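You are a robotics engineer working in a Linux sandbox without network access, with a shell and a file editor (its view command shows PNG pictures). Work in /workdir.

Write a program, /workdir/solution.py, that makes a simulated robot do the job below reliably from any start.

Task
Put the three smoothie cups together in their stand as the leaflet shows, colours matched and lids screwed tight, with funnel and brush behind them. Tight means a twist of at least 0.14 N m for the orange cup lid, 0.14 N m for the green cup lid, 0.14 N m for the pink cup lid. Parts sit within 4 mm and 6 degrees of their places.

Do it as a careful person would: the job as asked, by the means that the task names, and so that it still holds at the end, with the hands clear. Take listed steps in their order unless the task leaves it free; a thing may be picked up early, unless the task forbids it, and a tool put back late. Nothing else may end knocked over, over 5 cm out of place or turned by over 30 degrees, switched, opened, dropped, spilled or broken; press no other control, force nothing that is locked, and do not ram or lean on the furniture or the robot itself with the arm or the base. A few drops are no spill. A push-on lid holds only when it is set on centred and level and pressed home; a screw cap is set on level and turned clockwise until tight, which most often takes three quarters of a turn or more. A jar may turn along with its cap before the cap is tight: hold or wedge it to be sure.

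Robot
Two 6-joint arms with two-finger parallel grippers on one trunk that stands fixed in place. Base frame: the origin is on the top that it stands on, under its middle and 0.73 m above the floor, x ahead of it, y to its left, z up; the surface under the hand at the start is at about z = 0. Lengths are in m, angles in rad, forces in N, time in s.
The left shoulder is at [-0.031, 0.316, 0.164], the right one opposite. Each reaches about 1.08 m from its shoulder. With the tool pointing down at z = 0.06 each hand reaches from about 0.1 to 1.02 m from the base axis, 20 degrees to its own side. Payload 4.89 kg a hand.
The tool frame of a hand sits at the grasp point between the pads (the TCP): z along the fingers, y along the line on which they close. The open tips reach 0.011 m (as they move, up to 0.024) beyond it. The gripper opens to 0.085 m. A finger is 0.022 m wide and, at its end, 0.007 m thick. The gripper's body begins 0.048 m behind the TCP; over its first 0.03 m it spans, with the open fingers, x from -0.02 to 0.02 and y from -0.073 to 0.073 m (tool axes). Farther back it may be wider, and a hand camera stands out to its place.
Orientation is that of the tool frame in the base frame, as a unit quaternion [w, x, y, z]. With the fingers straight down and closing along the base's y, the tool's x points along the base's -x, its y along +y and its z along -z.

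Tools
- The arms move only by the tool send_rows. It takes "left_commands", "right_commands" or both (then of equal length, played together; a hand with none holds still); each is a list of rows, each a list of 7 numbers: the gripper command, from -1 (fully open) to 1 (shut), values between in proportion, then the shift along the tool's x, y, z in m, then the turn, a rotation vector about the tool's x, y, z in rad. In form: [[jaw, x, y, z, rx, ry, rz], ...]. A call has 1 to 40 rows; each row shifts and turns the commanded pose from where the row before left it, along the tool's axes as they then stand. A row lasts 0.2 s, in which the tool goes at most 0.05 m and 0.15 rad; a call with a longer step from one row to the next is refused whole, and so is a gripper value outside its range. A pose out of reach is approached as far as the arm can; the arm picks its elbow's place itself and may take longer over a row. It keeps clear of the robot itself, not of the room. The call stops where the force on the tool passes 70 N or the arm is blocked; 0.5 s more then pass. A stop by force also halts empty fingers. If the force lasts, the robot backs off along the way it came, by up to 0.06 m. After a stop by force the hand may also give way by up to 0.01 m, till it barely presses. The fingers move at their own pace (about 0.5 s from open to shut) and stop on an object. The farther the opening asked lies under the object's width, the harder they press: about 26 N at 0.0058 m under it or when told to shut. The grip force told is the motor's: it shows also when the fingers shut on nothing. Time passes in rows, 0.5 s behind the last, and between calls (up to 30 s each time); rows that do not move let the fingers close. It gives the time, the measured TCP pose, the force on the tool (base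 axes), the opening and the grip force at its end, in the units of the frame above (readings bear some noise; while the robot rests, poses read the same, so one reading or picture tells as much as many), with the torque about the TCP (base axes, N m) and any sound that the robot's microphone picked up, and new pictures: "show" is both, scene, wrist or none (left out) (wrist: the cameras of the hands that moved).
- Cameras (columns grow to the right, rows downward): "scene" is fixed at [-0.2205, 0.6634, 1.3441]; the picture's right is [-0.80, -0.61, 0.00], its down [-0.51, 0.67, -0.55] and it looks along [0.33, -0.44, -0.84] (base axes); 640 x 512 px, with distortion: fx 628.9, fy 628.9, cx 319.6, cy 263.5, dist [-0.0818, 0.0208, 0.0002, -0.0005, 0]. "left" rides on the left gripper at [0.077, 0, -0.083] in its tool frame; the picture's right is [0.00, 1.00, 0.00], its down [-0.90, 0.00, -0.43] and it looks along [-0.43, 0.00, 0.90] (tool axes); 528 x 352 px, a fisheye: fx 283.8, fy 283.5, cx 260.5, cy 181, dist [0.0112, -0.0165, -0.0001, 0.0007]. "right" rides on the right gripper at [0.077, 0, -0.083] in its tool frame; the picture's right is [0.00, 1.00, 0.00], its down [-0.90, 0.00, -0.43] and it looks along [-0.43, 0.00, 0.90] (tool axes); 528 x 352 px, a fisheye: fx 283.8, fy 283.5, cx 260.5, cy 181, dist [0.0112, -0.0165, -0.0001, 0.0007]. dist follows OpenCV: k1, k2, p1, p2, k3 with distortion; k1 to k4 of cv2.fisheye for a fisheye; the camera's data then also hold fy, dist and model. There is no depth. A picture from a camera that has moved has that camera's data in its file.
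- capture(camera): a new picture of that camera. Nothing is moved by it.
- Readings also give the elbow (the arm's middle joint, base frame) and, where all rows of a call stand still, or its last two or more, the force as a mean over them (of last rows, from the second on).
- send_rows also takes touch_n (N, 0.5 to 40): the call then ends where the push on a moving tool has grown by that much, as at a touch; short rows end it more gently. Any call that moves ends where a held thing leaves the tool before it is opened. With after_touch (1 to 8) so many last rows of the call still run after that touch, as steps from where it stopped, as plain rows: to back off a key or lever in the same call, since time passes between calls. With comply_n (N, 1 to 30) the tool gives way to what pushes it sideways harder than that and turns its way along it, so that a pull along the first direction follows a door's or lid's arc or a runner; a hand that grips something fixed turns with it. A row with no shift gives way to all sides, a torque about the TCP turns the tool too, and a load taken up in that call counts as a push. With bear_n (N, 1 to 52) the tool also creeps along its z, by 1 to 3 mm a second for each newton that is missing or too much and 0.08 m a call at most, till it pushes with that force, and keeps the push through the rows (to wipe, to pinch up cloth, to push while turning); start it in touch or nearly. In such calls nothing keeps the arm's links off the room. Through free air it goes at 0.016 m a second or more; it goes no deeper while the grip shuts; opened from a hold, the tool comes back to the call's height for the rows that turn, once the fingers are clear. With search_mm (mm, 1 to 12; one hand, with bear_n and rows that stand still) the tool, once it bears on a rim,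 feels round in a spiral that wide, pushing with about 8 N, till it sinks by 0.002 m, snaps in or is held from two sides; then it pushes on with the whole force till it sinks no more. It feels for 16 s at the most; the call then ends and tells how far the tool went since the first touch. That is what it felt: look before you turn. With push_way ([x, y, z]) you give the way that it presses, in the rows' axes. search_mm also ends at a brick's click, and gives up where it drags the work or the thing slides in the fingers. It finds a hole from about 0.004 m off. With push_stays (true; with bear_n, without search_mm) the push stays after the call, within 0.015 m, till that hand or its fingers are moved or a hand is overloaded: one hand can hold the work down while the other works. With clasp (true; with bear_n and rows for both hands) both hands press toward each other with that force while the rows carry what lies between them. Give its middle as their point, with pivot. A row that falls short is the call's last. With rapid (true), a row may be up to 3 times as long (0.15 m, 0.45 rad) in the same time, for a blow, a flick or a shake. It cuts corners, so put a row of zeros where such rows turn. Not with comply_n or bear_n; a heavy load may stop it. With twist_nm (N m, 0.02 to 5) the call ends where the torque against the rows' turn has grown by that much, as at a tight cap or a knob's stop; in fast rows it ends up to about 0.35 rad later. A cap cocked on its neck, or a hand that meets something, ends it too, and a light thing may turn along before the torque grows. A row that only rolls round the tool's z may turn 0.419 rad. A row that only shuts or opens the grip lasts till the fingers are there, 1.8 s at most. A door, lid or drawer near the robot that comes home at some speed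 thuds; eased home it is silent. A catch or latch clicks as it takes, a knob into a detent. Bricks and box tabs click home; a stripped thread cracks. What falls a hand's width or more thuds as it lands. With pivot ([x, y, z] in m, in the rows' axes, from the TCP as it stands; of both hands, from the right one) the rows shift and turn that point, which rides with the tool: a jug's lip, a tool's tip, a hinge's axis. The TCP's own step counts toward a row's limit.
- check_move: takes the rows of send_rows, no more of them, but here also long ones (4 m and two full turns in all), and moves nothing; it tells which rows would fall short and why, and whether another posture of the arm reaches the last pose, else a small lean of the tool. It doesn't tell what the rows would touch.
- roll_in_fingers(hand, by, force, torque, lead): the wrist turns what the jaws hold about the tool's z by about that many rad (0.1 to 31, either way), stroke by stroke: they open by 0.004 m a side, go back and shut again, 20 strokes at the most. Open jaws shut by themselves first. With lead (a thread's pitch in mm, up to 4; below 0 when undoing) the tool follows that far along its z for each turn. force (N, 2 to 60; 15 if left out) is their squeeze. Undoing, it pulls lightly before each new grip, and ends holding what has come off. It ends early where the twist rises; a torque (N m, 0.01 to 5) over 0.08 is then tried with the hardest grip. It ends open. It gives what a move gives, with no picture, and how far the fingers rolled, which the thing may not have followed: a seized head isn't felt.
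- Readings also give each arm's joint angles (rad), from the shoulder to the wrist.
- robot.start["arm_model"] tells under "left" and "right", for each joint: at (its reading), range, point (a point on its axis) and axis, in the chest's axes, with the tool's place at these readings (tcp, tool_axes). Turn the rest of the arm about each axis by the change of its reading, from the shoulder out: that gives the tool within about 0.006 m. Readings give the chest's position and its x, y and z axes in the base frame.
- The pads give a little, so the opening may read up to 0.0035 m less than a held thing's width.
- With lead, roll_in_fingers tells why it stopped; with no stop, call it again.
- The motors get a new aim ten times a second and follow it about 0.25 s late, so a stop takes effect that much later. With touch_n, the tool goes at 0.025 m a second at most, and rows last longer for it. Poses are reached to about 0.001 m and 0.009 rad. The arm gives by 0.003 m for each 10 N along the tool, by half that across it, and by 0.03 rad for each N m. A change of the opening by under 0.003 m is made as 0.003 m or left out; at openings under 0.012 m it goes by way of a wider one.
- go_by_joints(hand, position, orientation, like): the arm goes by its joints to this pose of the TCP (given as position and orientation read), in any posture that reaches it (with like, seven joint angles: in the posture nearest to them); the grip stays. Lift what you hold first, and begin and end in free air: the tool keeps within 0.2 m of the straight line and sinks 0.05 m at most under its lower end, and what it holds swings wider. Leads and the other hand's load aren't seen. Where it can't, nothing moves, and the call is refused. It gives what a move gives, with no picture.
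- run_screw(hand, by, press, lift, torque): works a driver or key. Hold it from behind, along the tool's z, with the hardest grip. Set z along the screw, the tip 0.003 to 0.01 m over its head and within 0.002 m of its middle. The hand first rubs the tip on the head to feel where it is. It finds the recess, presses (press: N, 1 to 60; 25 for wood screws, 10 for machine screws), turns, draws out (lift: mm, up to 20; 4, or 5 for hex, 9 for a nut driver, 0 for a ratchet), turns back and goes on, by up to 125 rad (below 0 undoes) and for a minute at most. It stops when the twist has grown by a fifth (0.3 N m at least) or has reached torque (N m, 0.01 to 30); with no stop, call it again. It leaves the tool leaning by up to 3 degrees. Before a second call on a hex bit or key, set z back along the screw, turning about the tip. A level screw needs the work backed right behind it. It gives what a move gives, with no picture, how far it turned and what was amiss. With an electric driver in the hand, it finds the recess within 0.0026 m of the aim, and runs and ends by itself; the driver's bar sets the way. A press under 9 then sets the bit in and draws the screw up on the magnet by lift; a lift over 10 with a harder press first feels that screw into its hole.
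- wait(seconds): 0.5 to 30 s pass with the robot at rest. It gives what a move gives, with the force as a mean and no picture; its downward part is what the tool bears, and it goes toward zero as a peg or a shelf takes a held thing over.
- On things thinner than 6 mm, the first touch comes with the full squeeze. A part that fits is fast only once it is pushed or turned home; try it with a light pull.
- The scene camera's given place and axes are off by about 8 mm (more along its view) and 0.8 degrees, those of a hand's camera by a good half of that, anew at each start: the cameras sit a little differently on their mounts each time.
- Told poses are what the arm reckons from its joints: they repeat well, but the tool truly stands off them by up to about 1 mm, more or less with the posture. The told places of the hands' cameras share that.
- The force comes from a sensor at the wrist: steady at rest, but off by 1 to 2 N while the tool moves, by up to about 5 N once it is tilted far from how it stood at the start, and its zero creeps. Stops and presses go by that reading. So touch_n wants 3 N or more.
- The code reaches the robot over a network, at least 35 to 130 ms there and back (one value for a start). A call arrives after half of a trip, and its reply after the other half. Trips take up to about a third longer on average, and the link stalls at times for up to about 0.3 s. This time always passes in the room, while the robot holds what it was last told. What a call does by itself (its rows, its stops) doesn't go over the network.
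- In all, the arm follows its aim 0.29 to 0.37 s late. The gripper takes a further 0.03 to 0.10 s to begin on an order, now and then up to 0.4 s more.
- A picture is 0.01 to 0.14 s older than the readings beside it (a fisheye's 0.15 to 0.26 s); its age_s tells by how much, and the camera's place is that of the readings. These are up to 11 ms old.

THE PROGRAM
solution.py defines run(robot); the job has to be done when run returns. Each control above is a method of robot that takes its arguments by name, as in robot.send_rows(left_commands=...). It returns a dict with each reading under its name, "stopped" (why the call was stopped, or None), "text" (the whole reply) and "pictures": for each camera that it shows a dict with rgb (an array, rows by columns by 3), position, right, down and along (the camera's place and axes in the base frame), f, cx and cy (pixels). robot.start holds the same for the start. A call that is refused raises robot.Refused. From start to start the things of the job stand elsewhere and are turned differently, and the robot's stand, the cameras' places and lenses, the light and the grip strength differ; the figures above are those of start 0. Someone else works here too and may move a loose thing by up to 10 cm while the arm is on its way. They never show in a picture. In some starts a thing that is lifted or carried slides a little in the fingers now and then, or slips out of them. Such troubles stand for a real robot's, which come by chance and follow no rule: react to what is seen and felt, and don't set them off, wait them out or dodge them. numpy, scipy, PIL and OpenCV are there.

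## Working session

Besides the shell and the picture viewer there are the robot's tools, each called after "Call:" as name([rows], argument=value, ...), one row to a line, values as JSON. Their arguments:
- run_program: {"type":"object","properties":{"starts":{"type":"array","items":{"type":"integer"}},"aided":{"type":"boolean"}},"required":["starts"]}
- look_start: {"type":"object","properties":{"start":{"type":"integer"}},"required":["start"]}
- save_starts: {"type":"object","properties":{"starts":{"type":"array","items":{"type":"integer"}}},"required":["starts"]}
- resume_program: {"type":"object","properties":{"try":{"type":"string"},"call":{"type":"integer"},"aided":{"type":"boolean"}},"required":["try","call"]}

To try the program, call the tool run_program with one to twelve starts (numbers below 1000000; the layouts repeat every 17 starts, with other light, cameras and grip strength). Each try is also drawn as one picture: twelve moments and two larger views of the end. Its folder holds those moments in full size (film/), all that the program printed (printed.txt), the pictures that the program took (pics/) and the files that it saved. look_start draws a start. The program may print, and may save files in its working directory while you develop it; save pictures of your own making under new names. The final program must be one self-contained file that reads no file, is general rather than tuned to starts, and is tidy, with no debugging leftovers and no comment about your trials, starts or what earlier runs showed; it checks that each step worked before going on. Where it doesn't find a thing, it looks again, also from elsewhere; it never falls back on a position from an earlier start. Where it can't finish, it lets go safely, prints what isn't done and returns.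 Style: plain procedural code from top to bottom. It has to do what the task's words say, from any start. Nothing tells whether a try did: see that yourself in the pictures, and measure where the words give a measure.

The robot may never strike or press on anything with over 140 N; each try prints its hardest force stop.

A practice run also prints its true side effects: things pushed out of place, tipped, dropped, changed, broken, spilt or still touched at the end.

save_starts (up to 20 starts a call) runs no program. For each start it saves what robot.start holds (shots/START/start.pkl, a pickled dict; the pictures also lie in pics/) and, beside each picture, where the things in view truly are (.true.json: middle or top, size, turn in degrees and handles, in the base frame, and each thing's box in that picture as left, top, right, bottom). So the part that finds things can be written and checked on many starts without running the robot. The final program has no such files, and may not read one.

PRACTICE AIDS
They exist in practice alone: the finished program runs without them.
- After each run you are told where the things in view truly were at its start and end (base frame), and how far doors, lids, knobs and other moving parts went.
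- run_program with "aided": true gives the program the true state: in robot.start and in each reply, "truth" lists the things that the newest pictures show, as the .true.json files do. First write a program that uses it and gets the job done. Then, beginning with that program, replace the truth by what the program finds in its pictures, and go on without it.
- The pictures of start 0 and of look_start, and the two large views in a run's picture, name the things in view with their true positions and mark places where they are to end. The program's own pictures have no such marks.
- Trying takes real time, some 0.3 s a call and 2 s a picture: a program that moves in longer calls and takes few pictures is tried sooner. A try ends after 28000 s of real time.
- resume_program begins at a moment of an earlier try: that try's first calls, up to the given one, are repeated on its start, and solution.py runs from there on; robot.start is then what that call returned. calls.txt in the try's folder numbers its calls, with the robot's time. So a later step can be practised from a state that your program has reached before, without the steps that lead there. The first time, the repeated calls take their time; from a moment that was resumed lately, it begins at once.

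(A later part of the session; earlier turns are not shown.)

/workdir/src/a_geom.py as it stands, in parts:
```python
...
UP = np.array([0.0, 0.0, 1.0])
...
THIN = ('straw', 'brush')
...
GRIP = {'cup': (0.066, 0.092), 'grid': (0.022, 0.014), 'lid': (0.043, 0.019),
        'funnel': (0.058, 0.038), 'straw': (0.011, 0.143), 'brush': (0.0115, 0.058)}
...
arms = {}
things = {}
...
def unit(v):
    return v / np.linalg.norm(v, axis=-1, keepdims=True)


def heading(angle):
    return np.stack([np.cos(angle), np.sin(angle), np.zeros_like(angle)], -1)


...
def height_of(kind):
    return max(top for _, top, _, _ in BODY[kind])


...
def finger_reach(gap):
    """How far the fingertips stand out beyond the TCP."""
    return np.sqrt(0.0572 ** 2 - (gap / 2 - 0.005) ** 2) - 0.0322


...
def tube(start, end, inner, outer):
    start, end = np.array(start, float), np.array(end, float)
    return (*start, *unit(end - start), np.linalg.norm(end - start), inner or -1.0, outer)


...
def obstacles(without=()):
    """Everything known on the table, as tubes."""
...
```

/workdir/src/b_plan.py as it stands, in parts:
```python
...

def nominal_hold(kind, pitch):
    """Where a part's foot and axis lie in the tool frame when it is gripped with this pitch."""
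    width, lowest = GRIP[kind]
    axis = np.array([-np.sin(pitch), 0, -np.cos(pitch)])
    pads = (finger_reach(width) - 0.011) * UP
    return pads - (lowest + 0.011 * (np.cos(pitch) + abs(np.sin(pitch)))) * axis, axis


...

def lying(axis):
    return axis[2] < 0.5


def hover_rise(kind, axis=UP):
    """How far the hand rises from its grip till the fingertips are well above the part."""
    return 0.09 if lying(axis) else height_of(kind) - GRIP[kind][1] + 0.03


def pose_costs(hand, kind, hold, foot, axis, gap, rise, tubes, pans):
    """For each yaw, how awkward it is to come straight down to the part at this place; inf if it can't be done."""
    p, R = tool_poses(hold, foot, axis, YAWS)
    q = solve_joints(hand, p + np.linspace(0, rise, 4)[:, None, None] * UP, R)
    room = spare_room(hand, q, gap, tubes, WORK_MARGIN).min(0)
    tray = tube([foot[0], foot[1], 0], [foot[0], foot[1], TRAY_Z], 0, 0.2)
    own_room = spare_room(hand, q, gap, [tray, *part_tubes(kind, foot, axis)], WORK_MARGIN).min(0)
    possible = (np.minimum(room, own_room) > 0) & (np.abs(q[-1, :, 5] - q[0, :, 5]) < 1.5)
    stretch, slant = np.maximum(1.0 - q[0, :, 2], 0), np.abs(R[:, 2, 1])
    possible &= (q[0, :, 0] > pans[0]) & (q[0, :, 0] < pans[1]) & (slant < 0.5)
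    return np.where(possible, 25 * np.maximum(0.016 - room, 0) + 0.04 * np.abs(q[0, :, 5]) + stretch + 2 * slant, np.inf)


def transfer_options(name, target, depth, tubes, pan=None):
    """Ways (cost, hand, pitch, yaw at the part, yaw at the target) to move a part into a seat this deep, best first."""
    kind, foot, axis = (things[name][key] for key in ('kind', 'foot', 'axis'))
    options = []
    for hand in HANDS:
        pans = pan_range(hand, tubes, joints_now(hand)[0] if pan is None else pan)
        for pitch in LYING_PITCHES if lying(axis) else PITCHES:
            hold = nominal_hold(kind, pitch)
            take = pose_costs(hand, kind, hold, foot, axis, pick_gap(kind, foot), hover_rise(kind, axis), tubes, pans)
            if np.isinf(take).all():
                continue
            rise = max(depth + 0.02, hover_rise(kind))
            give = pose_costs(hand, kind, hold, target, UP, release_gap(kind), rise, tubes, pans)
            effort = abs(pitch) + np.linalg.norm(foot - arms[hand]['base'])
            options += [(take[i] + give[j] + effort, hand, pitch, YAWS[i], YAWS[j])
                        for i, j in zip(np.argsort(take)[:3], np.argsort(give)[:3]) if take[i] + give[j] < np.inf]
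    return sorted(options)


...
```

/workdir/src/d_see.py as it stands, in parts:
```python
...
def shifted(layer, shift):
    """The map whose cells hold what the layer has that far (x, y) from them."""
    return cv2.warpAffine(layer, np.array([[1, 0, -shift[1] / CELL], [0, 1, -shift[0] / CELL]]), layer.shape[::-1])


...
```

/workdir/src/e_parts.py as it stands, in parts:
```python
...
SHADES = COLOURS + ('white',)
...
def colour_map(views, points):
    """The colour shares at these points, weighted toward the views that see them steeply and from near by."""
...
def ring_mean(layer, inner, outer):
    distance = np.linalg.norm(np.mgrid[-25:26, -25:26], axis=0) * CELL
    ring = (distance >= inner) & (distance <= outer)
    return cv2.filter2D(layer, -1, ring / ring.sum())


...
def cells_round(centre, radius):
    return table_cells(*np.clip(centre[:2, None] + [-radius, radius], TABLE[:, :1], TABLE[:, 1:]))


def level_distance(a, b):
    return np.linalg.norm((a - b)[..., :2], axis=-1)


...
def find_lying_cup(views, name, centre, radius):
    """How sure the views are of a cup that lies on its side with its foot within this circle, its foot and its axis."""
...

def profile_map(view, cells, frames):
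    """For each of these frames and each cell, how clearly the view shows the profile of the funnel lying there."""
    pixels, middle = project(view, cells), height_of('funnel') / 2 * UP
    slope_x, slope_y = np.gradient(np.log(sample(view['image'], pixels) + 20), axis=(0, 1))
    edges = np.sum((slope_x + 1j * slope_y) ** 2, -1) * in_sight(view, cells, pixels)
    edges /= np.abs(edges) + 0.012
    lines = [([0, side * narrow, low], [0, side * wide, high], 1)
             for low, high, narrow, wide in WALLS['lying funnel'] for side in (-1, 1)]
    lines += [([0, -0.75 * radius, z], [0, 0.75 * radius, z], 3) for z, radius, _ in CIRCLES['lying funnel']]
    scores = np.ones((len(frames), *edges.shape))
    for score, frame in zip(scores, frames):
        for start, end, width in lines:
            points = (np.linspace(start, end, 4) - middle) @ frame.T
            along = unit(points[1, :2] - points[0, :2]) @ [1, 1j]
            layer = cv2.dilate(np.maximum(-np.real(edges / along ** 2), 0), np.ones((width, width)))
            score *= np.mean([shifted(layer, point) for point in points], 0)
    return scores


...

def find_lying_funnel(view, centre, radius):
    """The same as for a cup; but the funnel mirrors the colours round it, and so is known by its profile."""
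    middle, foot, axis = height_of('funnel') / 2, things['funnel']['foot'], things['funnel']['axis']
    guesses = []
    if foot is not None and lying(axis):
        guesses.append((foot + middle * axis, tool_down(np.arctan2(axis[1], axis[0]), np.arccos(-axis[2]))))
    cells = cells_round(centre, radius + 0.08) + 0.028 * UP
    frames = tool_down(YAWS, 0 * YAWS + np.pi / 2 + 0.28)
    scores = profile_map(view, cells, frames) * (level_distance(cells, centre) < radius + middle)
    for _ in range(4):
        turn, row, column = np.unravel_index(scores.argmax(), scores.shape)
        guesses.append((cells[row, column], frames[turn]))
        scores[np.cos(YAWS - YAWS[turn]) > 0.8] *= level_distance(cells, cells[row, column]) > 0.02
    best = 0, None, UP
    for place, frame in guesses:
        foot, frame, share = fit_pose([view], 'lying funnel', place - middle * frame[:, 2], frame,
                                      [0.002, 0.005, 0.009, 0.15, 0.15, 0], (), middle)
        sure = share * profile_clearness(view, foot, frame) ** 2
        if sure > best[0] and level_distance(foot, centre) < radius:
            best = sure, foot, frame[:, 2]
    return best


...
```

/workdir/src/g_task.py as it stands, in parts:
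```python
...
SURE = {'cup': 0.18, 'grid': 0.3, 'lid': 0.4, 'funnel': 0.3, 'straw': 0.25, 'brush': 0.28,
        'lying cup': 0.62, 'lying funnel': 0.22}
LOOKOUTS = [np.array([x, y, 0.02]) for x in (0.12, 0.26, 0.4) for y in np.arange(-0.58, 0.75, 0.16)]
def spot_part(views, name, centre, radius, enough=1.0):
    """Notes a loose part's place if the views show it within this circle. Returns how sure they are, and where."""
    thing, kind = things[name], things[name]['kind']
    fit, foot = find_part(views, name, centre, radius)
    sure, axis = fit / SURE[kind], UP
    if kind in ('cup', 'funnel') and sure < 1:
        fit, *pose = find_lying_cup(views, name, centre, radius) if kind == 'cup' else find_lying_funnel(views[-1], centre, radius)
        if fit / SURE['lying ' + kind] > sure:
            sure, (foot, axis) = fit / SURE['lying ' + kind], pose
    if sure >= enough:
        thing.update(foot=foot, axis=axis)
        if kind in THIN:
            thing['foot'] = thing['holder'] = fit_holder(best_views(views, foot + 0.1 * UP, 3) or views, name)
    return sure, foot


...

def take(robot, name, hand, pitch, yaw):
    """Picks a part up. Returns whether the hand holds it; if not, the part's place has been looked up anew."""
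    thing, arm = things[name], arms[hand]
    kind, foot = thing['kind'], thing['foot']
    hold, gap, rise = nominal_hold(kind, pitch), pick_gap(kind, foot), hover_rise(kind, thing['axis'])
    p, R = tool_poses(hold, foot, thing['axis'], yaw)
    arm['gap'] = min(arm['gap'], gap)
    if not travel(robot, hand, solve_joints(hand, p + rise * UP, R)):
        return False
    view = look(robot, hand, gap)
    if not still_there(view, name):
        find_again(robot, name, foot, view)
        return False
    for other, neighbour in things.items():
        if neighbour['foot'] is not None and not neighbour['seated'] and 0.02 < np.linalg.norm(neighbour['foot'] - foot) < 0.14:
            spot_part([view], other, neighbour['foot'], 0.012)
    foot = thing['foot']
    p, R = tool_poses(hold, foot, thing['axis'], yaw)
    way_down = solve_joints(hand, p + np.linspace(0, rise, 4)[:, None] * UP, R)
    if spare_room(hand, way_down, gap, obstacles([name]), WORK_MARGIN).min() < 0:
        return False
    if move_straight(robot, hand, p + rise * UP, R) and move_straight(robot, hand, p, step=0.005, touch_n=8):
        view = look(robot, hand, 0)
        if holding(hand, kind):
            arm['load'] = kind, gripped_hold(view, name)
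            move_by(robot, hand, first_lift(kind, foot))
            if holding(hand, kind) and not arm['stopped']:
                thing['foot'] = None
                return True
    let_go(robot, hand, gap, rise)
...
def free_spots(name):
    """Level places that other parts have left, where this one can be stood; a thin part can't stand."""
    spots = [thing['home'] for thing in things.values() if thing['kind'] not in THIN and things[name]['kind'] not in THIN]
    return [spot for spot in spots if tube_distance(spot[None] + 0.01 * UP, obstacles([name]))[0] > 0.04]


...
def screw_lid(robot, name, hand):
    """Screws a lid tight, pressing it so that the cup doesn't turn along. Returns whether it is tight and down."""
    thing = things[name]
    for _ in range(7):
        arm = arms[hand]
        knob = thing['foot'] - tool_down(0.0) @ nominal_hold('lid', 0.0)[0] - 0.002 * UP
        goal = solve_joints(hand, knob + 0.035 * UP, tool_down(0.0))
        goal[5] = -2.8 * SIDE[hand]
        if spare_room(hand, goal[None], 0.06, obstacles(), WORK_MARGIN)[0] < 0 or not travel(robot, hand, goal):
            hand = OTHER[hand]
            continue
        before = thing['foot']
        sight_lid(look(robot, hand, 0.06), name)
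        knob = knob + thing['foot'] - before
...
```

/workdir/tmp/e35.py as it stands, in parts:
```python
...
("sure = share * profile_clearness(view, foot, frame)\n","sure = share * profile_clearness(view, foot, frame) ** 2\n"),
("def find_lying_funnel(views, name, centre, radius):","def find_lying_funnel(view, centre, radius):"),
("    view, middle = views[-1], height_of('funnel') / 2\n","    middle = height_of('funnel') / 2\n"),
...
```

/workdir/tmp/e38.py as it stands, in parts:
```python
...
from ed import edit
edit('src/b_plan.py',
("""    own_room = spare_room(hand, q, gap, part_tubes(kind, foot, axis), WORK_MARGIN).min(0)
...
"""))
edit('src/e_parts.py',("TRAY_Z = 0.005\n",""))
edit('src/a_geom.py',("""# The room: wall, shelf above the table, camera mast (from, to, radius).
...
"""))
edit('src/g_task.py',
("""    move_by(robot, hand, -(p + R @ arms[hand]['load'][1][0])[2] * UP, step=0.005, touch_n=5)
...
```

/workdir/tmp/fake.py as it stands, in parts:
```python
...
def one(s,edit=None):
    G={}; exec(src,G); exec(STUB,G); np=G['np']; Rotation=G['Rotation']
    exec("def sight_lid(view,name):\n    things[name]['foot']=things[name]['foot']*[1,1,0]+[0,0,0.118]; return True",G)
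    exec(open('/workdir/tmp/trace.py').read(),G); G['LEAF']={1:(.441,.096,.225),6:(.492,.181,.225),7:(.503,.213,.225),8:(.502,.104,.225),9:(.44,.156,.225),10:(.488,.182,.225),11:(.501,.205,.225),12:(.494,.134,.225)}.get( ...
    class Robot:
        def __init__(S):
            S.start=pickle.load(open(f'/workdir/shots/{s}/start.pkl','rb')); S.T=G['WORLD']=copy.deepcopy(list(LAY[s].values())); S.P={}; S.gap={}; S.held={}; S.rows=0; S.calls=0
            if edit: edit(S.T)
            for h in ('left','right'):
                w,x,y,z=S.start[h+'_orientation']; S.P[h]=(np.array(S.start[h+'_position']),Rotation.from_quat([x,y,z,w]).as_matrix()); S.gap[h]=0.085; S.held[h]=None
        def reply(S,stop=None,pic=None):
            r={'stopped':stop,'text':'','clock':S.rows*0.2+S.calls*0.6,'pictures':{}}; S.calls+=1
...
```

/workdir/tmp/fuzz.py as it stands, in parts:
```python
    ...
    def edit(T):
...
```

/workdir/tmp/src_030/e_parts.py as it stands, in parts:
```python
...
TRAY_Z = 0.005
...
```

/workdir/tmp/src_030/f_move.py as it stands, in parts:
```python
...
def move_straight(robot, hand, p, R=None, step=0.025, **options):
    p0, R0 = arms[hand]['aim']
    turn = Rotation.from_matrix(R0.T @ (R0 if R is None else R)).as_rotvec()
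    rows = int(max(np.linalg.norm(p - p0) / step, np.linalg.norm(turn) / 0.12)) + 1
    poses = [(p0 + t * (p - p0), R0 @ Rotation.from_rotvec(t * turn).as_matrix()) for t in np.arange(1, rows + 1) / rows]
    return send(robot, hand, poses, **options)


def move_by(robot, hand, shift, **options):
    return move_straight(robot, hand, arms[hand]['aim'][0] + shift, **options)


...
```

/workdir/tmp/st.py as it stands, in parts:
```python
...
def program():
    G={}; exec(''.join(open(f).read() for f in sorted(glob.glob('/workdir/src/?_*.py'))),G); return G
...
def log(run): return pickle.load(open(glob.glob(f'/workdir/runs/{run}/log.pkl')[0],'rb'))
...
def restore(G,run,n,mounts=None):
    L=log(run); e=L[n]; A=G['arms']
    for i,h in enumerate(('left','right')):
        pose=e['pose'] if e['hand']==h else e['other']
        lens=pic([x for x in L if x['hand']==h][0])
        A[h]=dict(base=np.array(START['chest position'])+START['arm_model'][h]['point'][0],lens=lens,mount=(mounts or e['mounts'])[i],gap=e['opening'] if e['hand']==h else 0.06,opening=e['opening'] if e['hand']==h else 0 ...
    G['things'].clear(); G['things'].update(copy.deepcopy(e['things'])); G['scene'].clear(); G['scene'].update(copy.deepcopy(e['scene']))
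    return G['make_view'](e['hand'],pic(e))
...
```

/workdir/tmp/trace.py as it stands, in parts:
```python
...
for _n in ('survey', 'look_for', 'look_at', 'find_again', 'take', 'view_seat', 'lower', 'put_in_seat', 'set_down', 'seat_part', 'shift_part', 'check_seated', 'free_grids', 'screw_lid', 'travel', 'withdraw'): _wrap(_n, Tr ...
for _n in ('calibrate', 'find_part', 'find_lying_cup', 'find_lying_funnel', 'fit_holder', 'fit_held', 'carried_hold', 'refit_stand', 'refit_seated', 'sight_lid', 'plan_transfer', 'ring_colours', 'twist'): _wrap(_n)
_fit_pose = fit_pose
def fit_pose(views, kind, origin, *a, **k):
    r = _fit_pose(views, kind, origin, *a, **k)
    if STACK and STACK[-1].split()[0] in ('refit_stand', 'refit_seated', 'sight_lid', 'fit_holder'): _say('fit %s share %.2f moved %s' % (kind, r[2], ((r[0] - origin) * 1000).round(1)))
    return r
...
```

View /workdir/tmp/sheet.png

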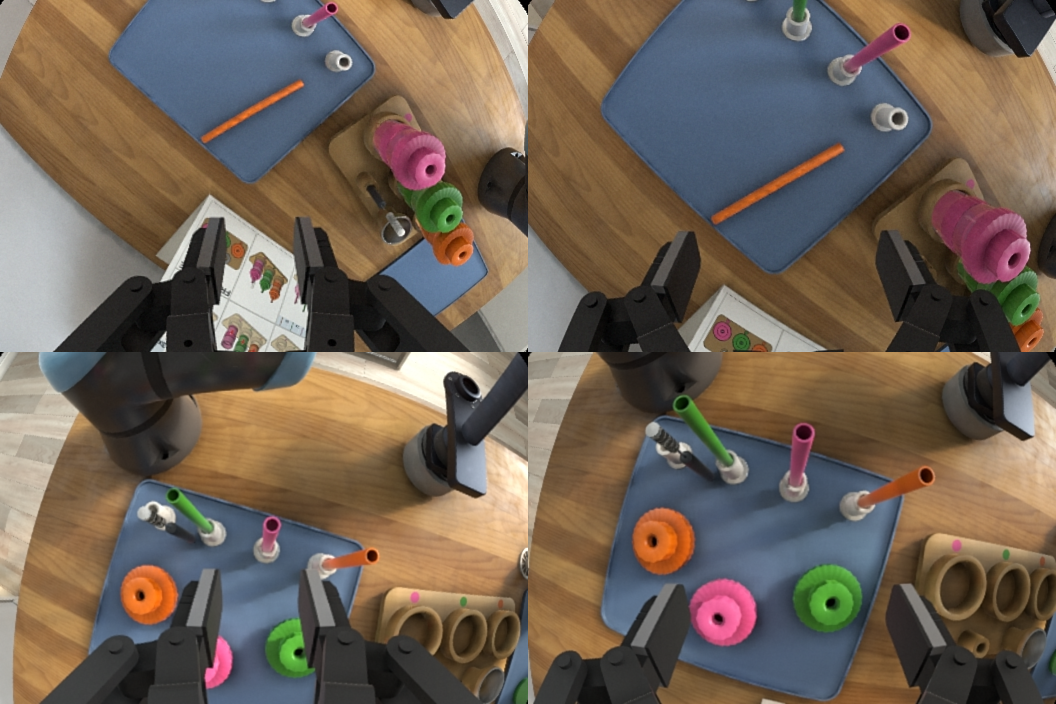

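```bash
cd /workdir && cp -r src tmp/src_037 && cat > tmp/e39.py <<'E'
import sys; sys.path.insert(0,'/workdir/tmp')
from ed import edit
edit('src/b_plan.py',
('''def nominal_hold(kind, pitch):
    """Where a part's foot and axis lie in the tool frame when it is gripped with this pitch."""
    width, lowest = GRIP[kind]
    axis = np.array([-np.sin(pitch), 0, -np.cos(pitch)])
    pads = (finger_reach(width) - 0.011) * UP
    return pads - (lowest + 0.011 * (np.cos(pitch) + abs(np.sin(pitch)))) * axis, axis
''','''def lying(axis):
    return axis[2] < 0.5


def lies_flat(name):
    return things[name]['kind'] in THIN and lying(things[name]['axis'])


def nominal_hold(name, pitch):
    """Where a part's foot and axis lie in the tool frame when it is gripped with this pitch.

    A thin part that lies flat is taken with the very corners of the fingertips.
    """
    width, lowest = GRIP[things[name]['kind']]
    axis = np.array([-np.sin(pitch), 0, -np.cos(pitch)])
    pads, corner = (finger_reach(width) - 0.011) * UP, 0.011 * (np.cos(pitch) + abs(np.sin(pitch)))
    if lies_flat(name):
        pads = pads + (corner - width / 2 + 0.001) * unit(UP - axis[2] * axis)
    return pads - (lowest + corner) * axis, axis
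'''),
('''def lying(axis):
    return axis[2] < 0.5


def hover_rise''','def hover_rise'),
("""    tray = tube([foot[0], foot[1], 0], [foot[0], foot[1], TRAY_Z], 0, 0.2)
""","""    tray = tube([foot[0], foot[1], -0.02], [foot[0], foot[1], min(TRAY_Z, foot[2] - 0.008)], 0, 0.2)
"""),
("""            hold = nominal_hold(kind, pitch)
            take =""","""            hold = nominal_hold(name, pitch)
            take ="""),
("""        hold = nominal_hold(kind, pitch)
        p, R""","""        hold = nominal_hold(name, pitch)
        p, R"""))
edit('src/e_parts.py',
("def find_lying_funnel(view, centre, radius):","def find_lying_funnel(views, name, centre, radius):"),
("    middle, foot, axis = height_of('funnel') / 2, things['funnel']['foot'], things['funnel']['axis']\n",
 "    view, middle, foot, axis = views[-1], height_of('funnel') / 2, things[name]['foot'], things[name]['axis']\n"),
('''def profile_map(''','''def find_lying_straw(views, name, centre, radius):
    """The same for a straw. It falls away from its holder, so the nearer end is its foot."""
    half = height_of('straw') / 2
    cells = cells_round(centre, radius + 2 * half) + (TRAY_Z + GRIP['straw'][0] / 2) * UP
    layer = colour_map(views, cells)[..., SHADES.index(things[name]['colour'])]
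    narrow = ring_mean(layer, 0, 0.004) - ring_mean(layer, 0.009, 0.014)
    axes = heading(np.arange(40) * np.pi / 40)
    scores = np.array([np.sort([shifted(narrow, t * half * axis) for t in np.linspace(-0.9, 0.9, 9)], 0)[:5].mean(0) for axis in axes])
    turn, row, column = np.unravel_index(scores.argmax(), scores.shape)
    middle = cells[row, column]
    axis = axes[turn] * np.sign(axes[turn] @ (middle - things[name].get('holder', centre)))
    foot, frame, share = fit_pose(views[-1:], 'straw', middle - half * axis, np.column_stack([UP, np.cross(axis, UP), axis]),
                                  [0, 0.004, 0.012, 0.05, 0, 0], obstacles([name]), half)
    return (share * scores.max(), foot, frame[:, 2]) if level_distance(foot, centre) < radius else (0, None, UP)


def profile_map('''))
edit('src/g_task.py',
("'lying cup': 0.62, 'lying funnel': 0.22}","'lying cup': 0.62, 'lying funnel': 0.22, 'lying straw': 0.35}\nFIND_LYING = {'cup': find_lying_cup, 'funnel': find_lying_funnel, 'straw': find_lying_straw}"),
("""    if kind in ('cup', 'funnel') and sure < 1:
        fit, *pose = find_lying_cup(views, name, centre, radius) if kind == 'cup' else find_lying_funnel(views[-1], centre, radius)
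""","""    if kind in FIND_LYING and sure < 1 and (thing['foot'] is None or lying(thing['axis'])):
        fit, *pose = FIND_LYING[kind](views, name, centre, radius)
"""),
("""        if kind in THIN:
            thing['foot'] = thing['holder']""","""        if kind in THIN and not lying(axis):
            thing['foot'] = thing['holder']"""),
("hold, gap, rise = nominal_hold(kind, pitch)","hold, gap, rise = nominal_hold(name, pitch)"),
("nominal_hold('lid', 0.0)","nominal_hold(name, 0.0)"),
('''def take(robot''','''def descend(robot, name, hand, p, R):
    """Lowers the open fingers round a part; beside a flat one they feel for what it lies on. Returns whether they are there."""
    if not lies_flat(name):
        return move_straight(robot, hand, p, R, step=0.005, touch_n=8)
    move_straight(robot, hand, p - 2 * TRAY_Z * UP, R, step=0.005, touch_n=5)
    move_by(robot, hand, 0.002 * UP)
    higher = arms[hand]['pose'][0][2] - p[2] - 0.001
    things[name]['foot'] = things[name]['foot'] + higher * UP
    return higher < 0.02


def take(robot'''),
("and move_straight(robot, hand, p, step=0.005, touch_n=8):","and descend(robot, name, hand, p, R):"),
('''stood; a thin part can't stand."""
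    spots = [thing['home'] for thing in things.values() if thing['kind'] not in THIN and things[name]['kind'] not in THIN]
''','''stood."""
    spots = [thing['home'] for thing in things.values() if thing['kind'] not in THIN]
'''))
edit('tmp/trace.py',("'find_lying_funnel', ","'find_lying_funnel', 'find_lying_straw', "),
("_fit_pose = fit_pose\n","FIND_LYING.update(cup=find_lying_cup, funnel=find_lying_funnel, straw=find_lying_straw)\n_fit_pose = fit_pose\n"))
E
python3 tmp/e39.py; grep -n "nominal_hold\|lying" tmp/fake.py tmp/fuzz.py; cat > tmp/t_str1.py <<'E'
import sys,time; sys.path.insert(0,'/workdir/tmp')
import st, numpy as np
np.set_printoptions(precision=4,suppress=True,linewidth=200)
G=st.program(); UP=G['UP']; run='036_start140'; name='orange straw'
L=st.log(run); L.append(dict([x for x in st.log('034_start140') if x['hand']=='left'][0],tag=''))
for n in (2,3,4,5):
    v=st.restore(G,run,n); G['scene']['floor']=0
    t0=time.time(); r=G['find_lying_straw']([v],name,G['arms']['right']['pose'][0],0.22); print(n,r,r[1] is not None and r[1]+0.086*r[2],round(time.time()-t0,1))
v=st.restore(G,run,3); G['scene']['floor']=0
print(G['spot_part']([v],name,G['arms']['right']['pose'][0],0.22))
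for spot in G['free_spots'](name):
    o=G['transfer_options'](name,spot,0.045,G['obstacles']([name])); print(spot,len(o),[(round(x[0],2),x[1],x[2]) for x in o[:3]])
E
OMP_NUM_THREADS=1 python3 tmp/t_str1.py | sed 's/np.float64//g'
```

```text
tmp/fake.py:26:def find_lying_cup(views,name,centre,radius): return 0,None,UP
tmp/fake.py:27:def find_lying_funnel(view,centre,radius): return 0,None,UP
2 ((0.4897151979118102), array([ 0.277 , -0.0226,  0.0105]), array([ 0.967 , -0.2548,  0.    ])) [ 0.3601 -0.0445  0.0105] 0.5
3 ((0.5249869065605853), array([ 0.2771, -0.0225,  0.0105]), array([ 0.9673, -0.2537,  0.    ])) [ 0.3603 -0.0443  0.0105] 0.4
4 ((0.46620906872197876), array([ 0.2776, -0.0224,  0.0105]), array([ 0.9675, -0.2528,  0.    ])) [ 0.3608 -0.0441  0.0105] 0.4
5 ((0.5062065664247138), array([ 0.2771, -0.0223,  0.0105]), array([ 0.9672, -0.2539,  0.    ])) [ 0.3603 -0.0441  0.0105] 0.4
((1.499962590173101), array([ 0.2771, -0.0225,  0.0105]))
[ 0.3221 -0.2216  0.    ] 7 [((1.54), 'right', 0.75), ((1.55), 'right', -0.75), ((1.79), 'right', -1.0)]
[ 0.3228 -0.012   0.005 ] 10 [((1.48), 'right', 0.75), ((1.55), 'right', -0.75), ((1.76), 'right', 1.0)]
[ 0.3729 -0.117   0.005 ] 9 [((1.51), 'right', 0.75), ((1.55), 'right', -0.75), ((1.77), 'right', 1.0)]
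[0.4029 0.5452 0.005 ] 6 [((1.74), 'right', 0.75), ((1.88), 'right', 1.0), ((2.0), 'right', -0.75)]
[0.4052 0.4449 0.005 ] 8 [((1.46), 'right', 0.75), ((1.64), 'right', -0.75), ((1.76), 'right', 1.0)]
[0.3993 0.6449 0.005 ] 3 [((2.48), 'left', 1.25), ((2.49), 'left', -1.25), ((2.74), 'left', -1.5)]
[0.2878 0.4349 0.005 ] 7 [((1.46), 'right', 0.75), ((1.63), 'right', -0.75), ((1.76), 'right', 1.0)]
[0.2999 0.6535 0.005 ] 3 [((2.39), 'left', 1.25), ((2.4), 'left', -1.25), ((2.59), 'left', -1.5)]
[0.303  0.5229 0.005 ] 9 [((1.47), 'right', 0.75), ((1.66), 'right', -0.75), ((1.74), 'right', 1.0)]
[0.2217 0.527  0.005 ] 7 [((1.62), 'right', 0.75), ((1.77), 'right', -0.75), ((1.78), 'right', 1.0)]
```

```bash
cd /workdir && ls && ls tmp | head -100 && wc -l src/* && cat build.sh && cat tmp/resume.py && cat tmp/drop.txt
```

```text
build.sh
e1.py
e2.py
e3.py
e4.py
e5.py
kin0.py
lib0.py
old
pics
runs
shots
solution.py
src
start0
tmp
vis0.py
a.png
arm.png
b.png
br.png
cal.pkl
chk.py
data.py
dbg.py
det0.pkl
det1.pkl
drop.txt
e31.py
e32.py
e33.py
e34.py
e35.py
e36.py
e37.py
e38.py
e39.py
ed.py
f1.txt
f2.txt
fake.py
fake0.txt
fake1.txt
fake10.txt
fake11.txt
fake12.txt
fake13.txt
fake14.txt
fake15.txt
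fake16.txt
fake2.txt
fake3.txt
fake4.txt
fake5.txt
fake6.txt
fake7.txt
fake8.txt
fake9.txt
fun_a.png
fun_b.png
fun_c.png
fun_d.png
fun_rows.pkl
fuzz.py
fz0.txt
fz1.txt
fz10.txt
fz11.txt
fz12.txt
fz13.txt
fz14.txt
fz15.txt
fz16.txt
fz17.txt
fz18.txt
fz19.txt
fz2.txt
fz20.txt
fz21.txt
fz22.txt
fz23.txt
fz24.txt
fz25.txt
fz26.txt
fz27.txt
fz28.txt
fz29.txt
fz3.txt
fz30.txt
fz31.txt
fz32.txt
fz33.txt
fz34.txt
fz35.txt
fz36.txt
fz37.txt
fz38.txt
fz39.txt
fz4.txt
fz40.txt
fz41.txt
fz42.txt
fz43.txt
fz44.txt
fz45.txt
fz46.txt
fz47.txt
fz48.txt
fz49.txt
fz5.txt
fz50.txt
fz51.txt
fz6.txt
fz7.txt
fz8.txt
fz9.txt
g1.py
  265 src/a_geom.py
  209 src/b_plan.py
  306 src/d_see.py
  256 src/e_parts.py
  114 src/f_move.py
  519 src/g_task.py
 1669 total
#!/bin/sh
cd /workdir
cat src/a_geom.py src/b_plan.py src/d_see.py src/e_parts.py src/f_move.py src/g_task.py > solution.py
[ "$1" = dev ] && cat tmp/trace.py >> solution.py
wc -l solution.py
"""build solution.py that restores the state of RUN at VIEW and runs BODY"""
import sys,pickle,base64,subprocess,zlib; sys.path.insert(0,'/workdir/tmp')
import st, numpy as np
run,n,body=sys.argv[1],int(sys.argv[2]),sys.argv[3]
G=st.program(); st.restore(G,run,n)
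first=[e for e in st.log(run) if all(t['foot'] is not None for t in e['things'].values())][0]
for k,t in G['things'].items(): t.setdefault('home',first['things'][k]['foot'])
for a in G['arms'].values():
    a['lens']=dict(a['lens'],rgb=np.zeros_like(a['lens']['rgb']))
blob=base64.b64encode(zlib.compress(pickle.dumps((G['arms'],G['things'],G['scene'])))).decode()
subprocess.run(['/workdir/build.sh'])
s=open('/workdir/solution.py').read()
s+='''
def run(robot):
    import pickle,base64,zlib
    a,t,sc=pickle.loads(zlib.decompress(base64.b64decode(%r)))
    arms.update(a); things.update(t); scene.update(sc); scene['floor']=0
    take_readings(robot.start)
    for arm in arms.values(): arm['aim']=arm['pose']; arm['gap']=min(arm['opening'],OPEN); arm['load']=None
    for th in things.values(): th.setdefault('axis',UP)
%s
    withdraw(robot)
'''%(blob,'\n'.join('    '+l for l in body.split(';;')))
open('/workdir/solution.py','w').write(s+open('/workdir/tmp/trace.py').read())
w=pick_up(robot,NAME,seat_of(NAME),ENTRY[things[NAME]['kind']]-SEATED[things[NAME]['kind']],[]);;move_by(robot,'right',np.array([0,0,0.05]));;p,R=arms['right']['aim'];;d=R.T@np.array(WAY);;take_readings(robot.send_rows(right_commands=[[1 if i<2 else 0.2,*d,0,0,0] for i in range(6)]));;arms['right'].update(aim=arms['right']['pose'],load=None,gap=0.033);;let_go(robot,'right',0.033,0.05);;v=look(robot,'right');;near=arms['right']['pose'][0]*[1,1,0];;scene['floor']=0.13;;[look_at(robot,near,0.32,yaw=y) for y in (None,1.5)];;look_at(robot,near+[0.1,0,0],0.32)
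```

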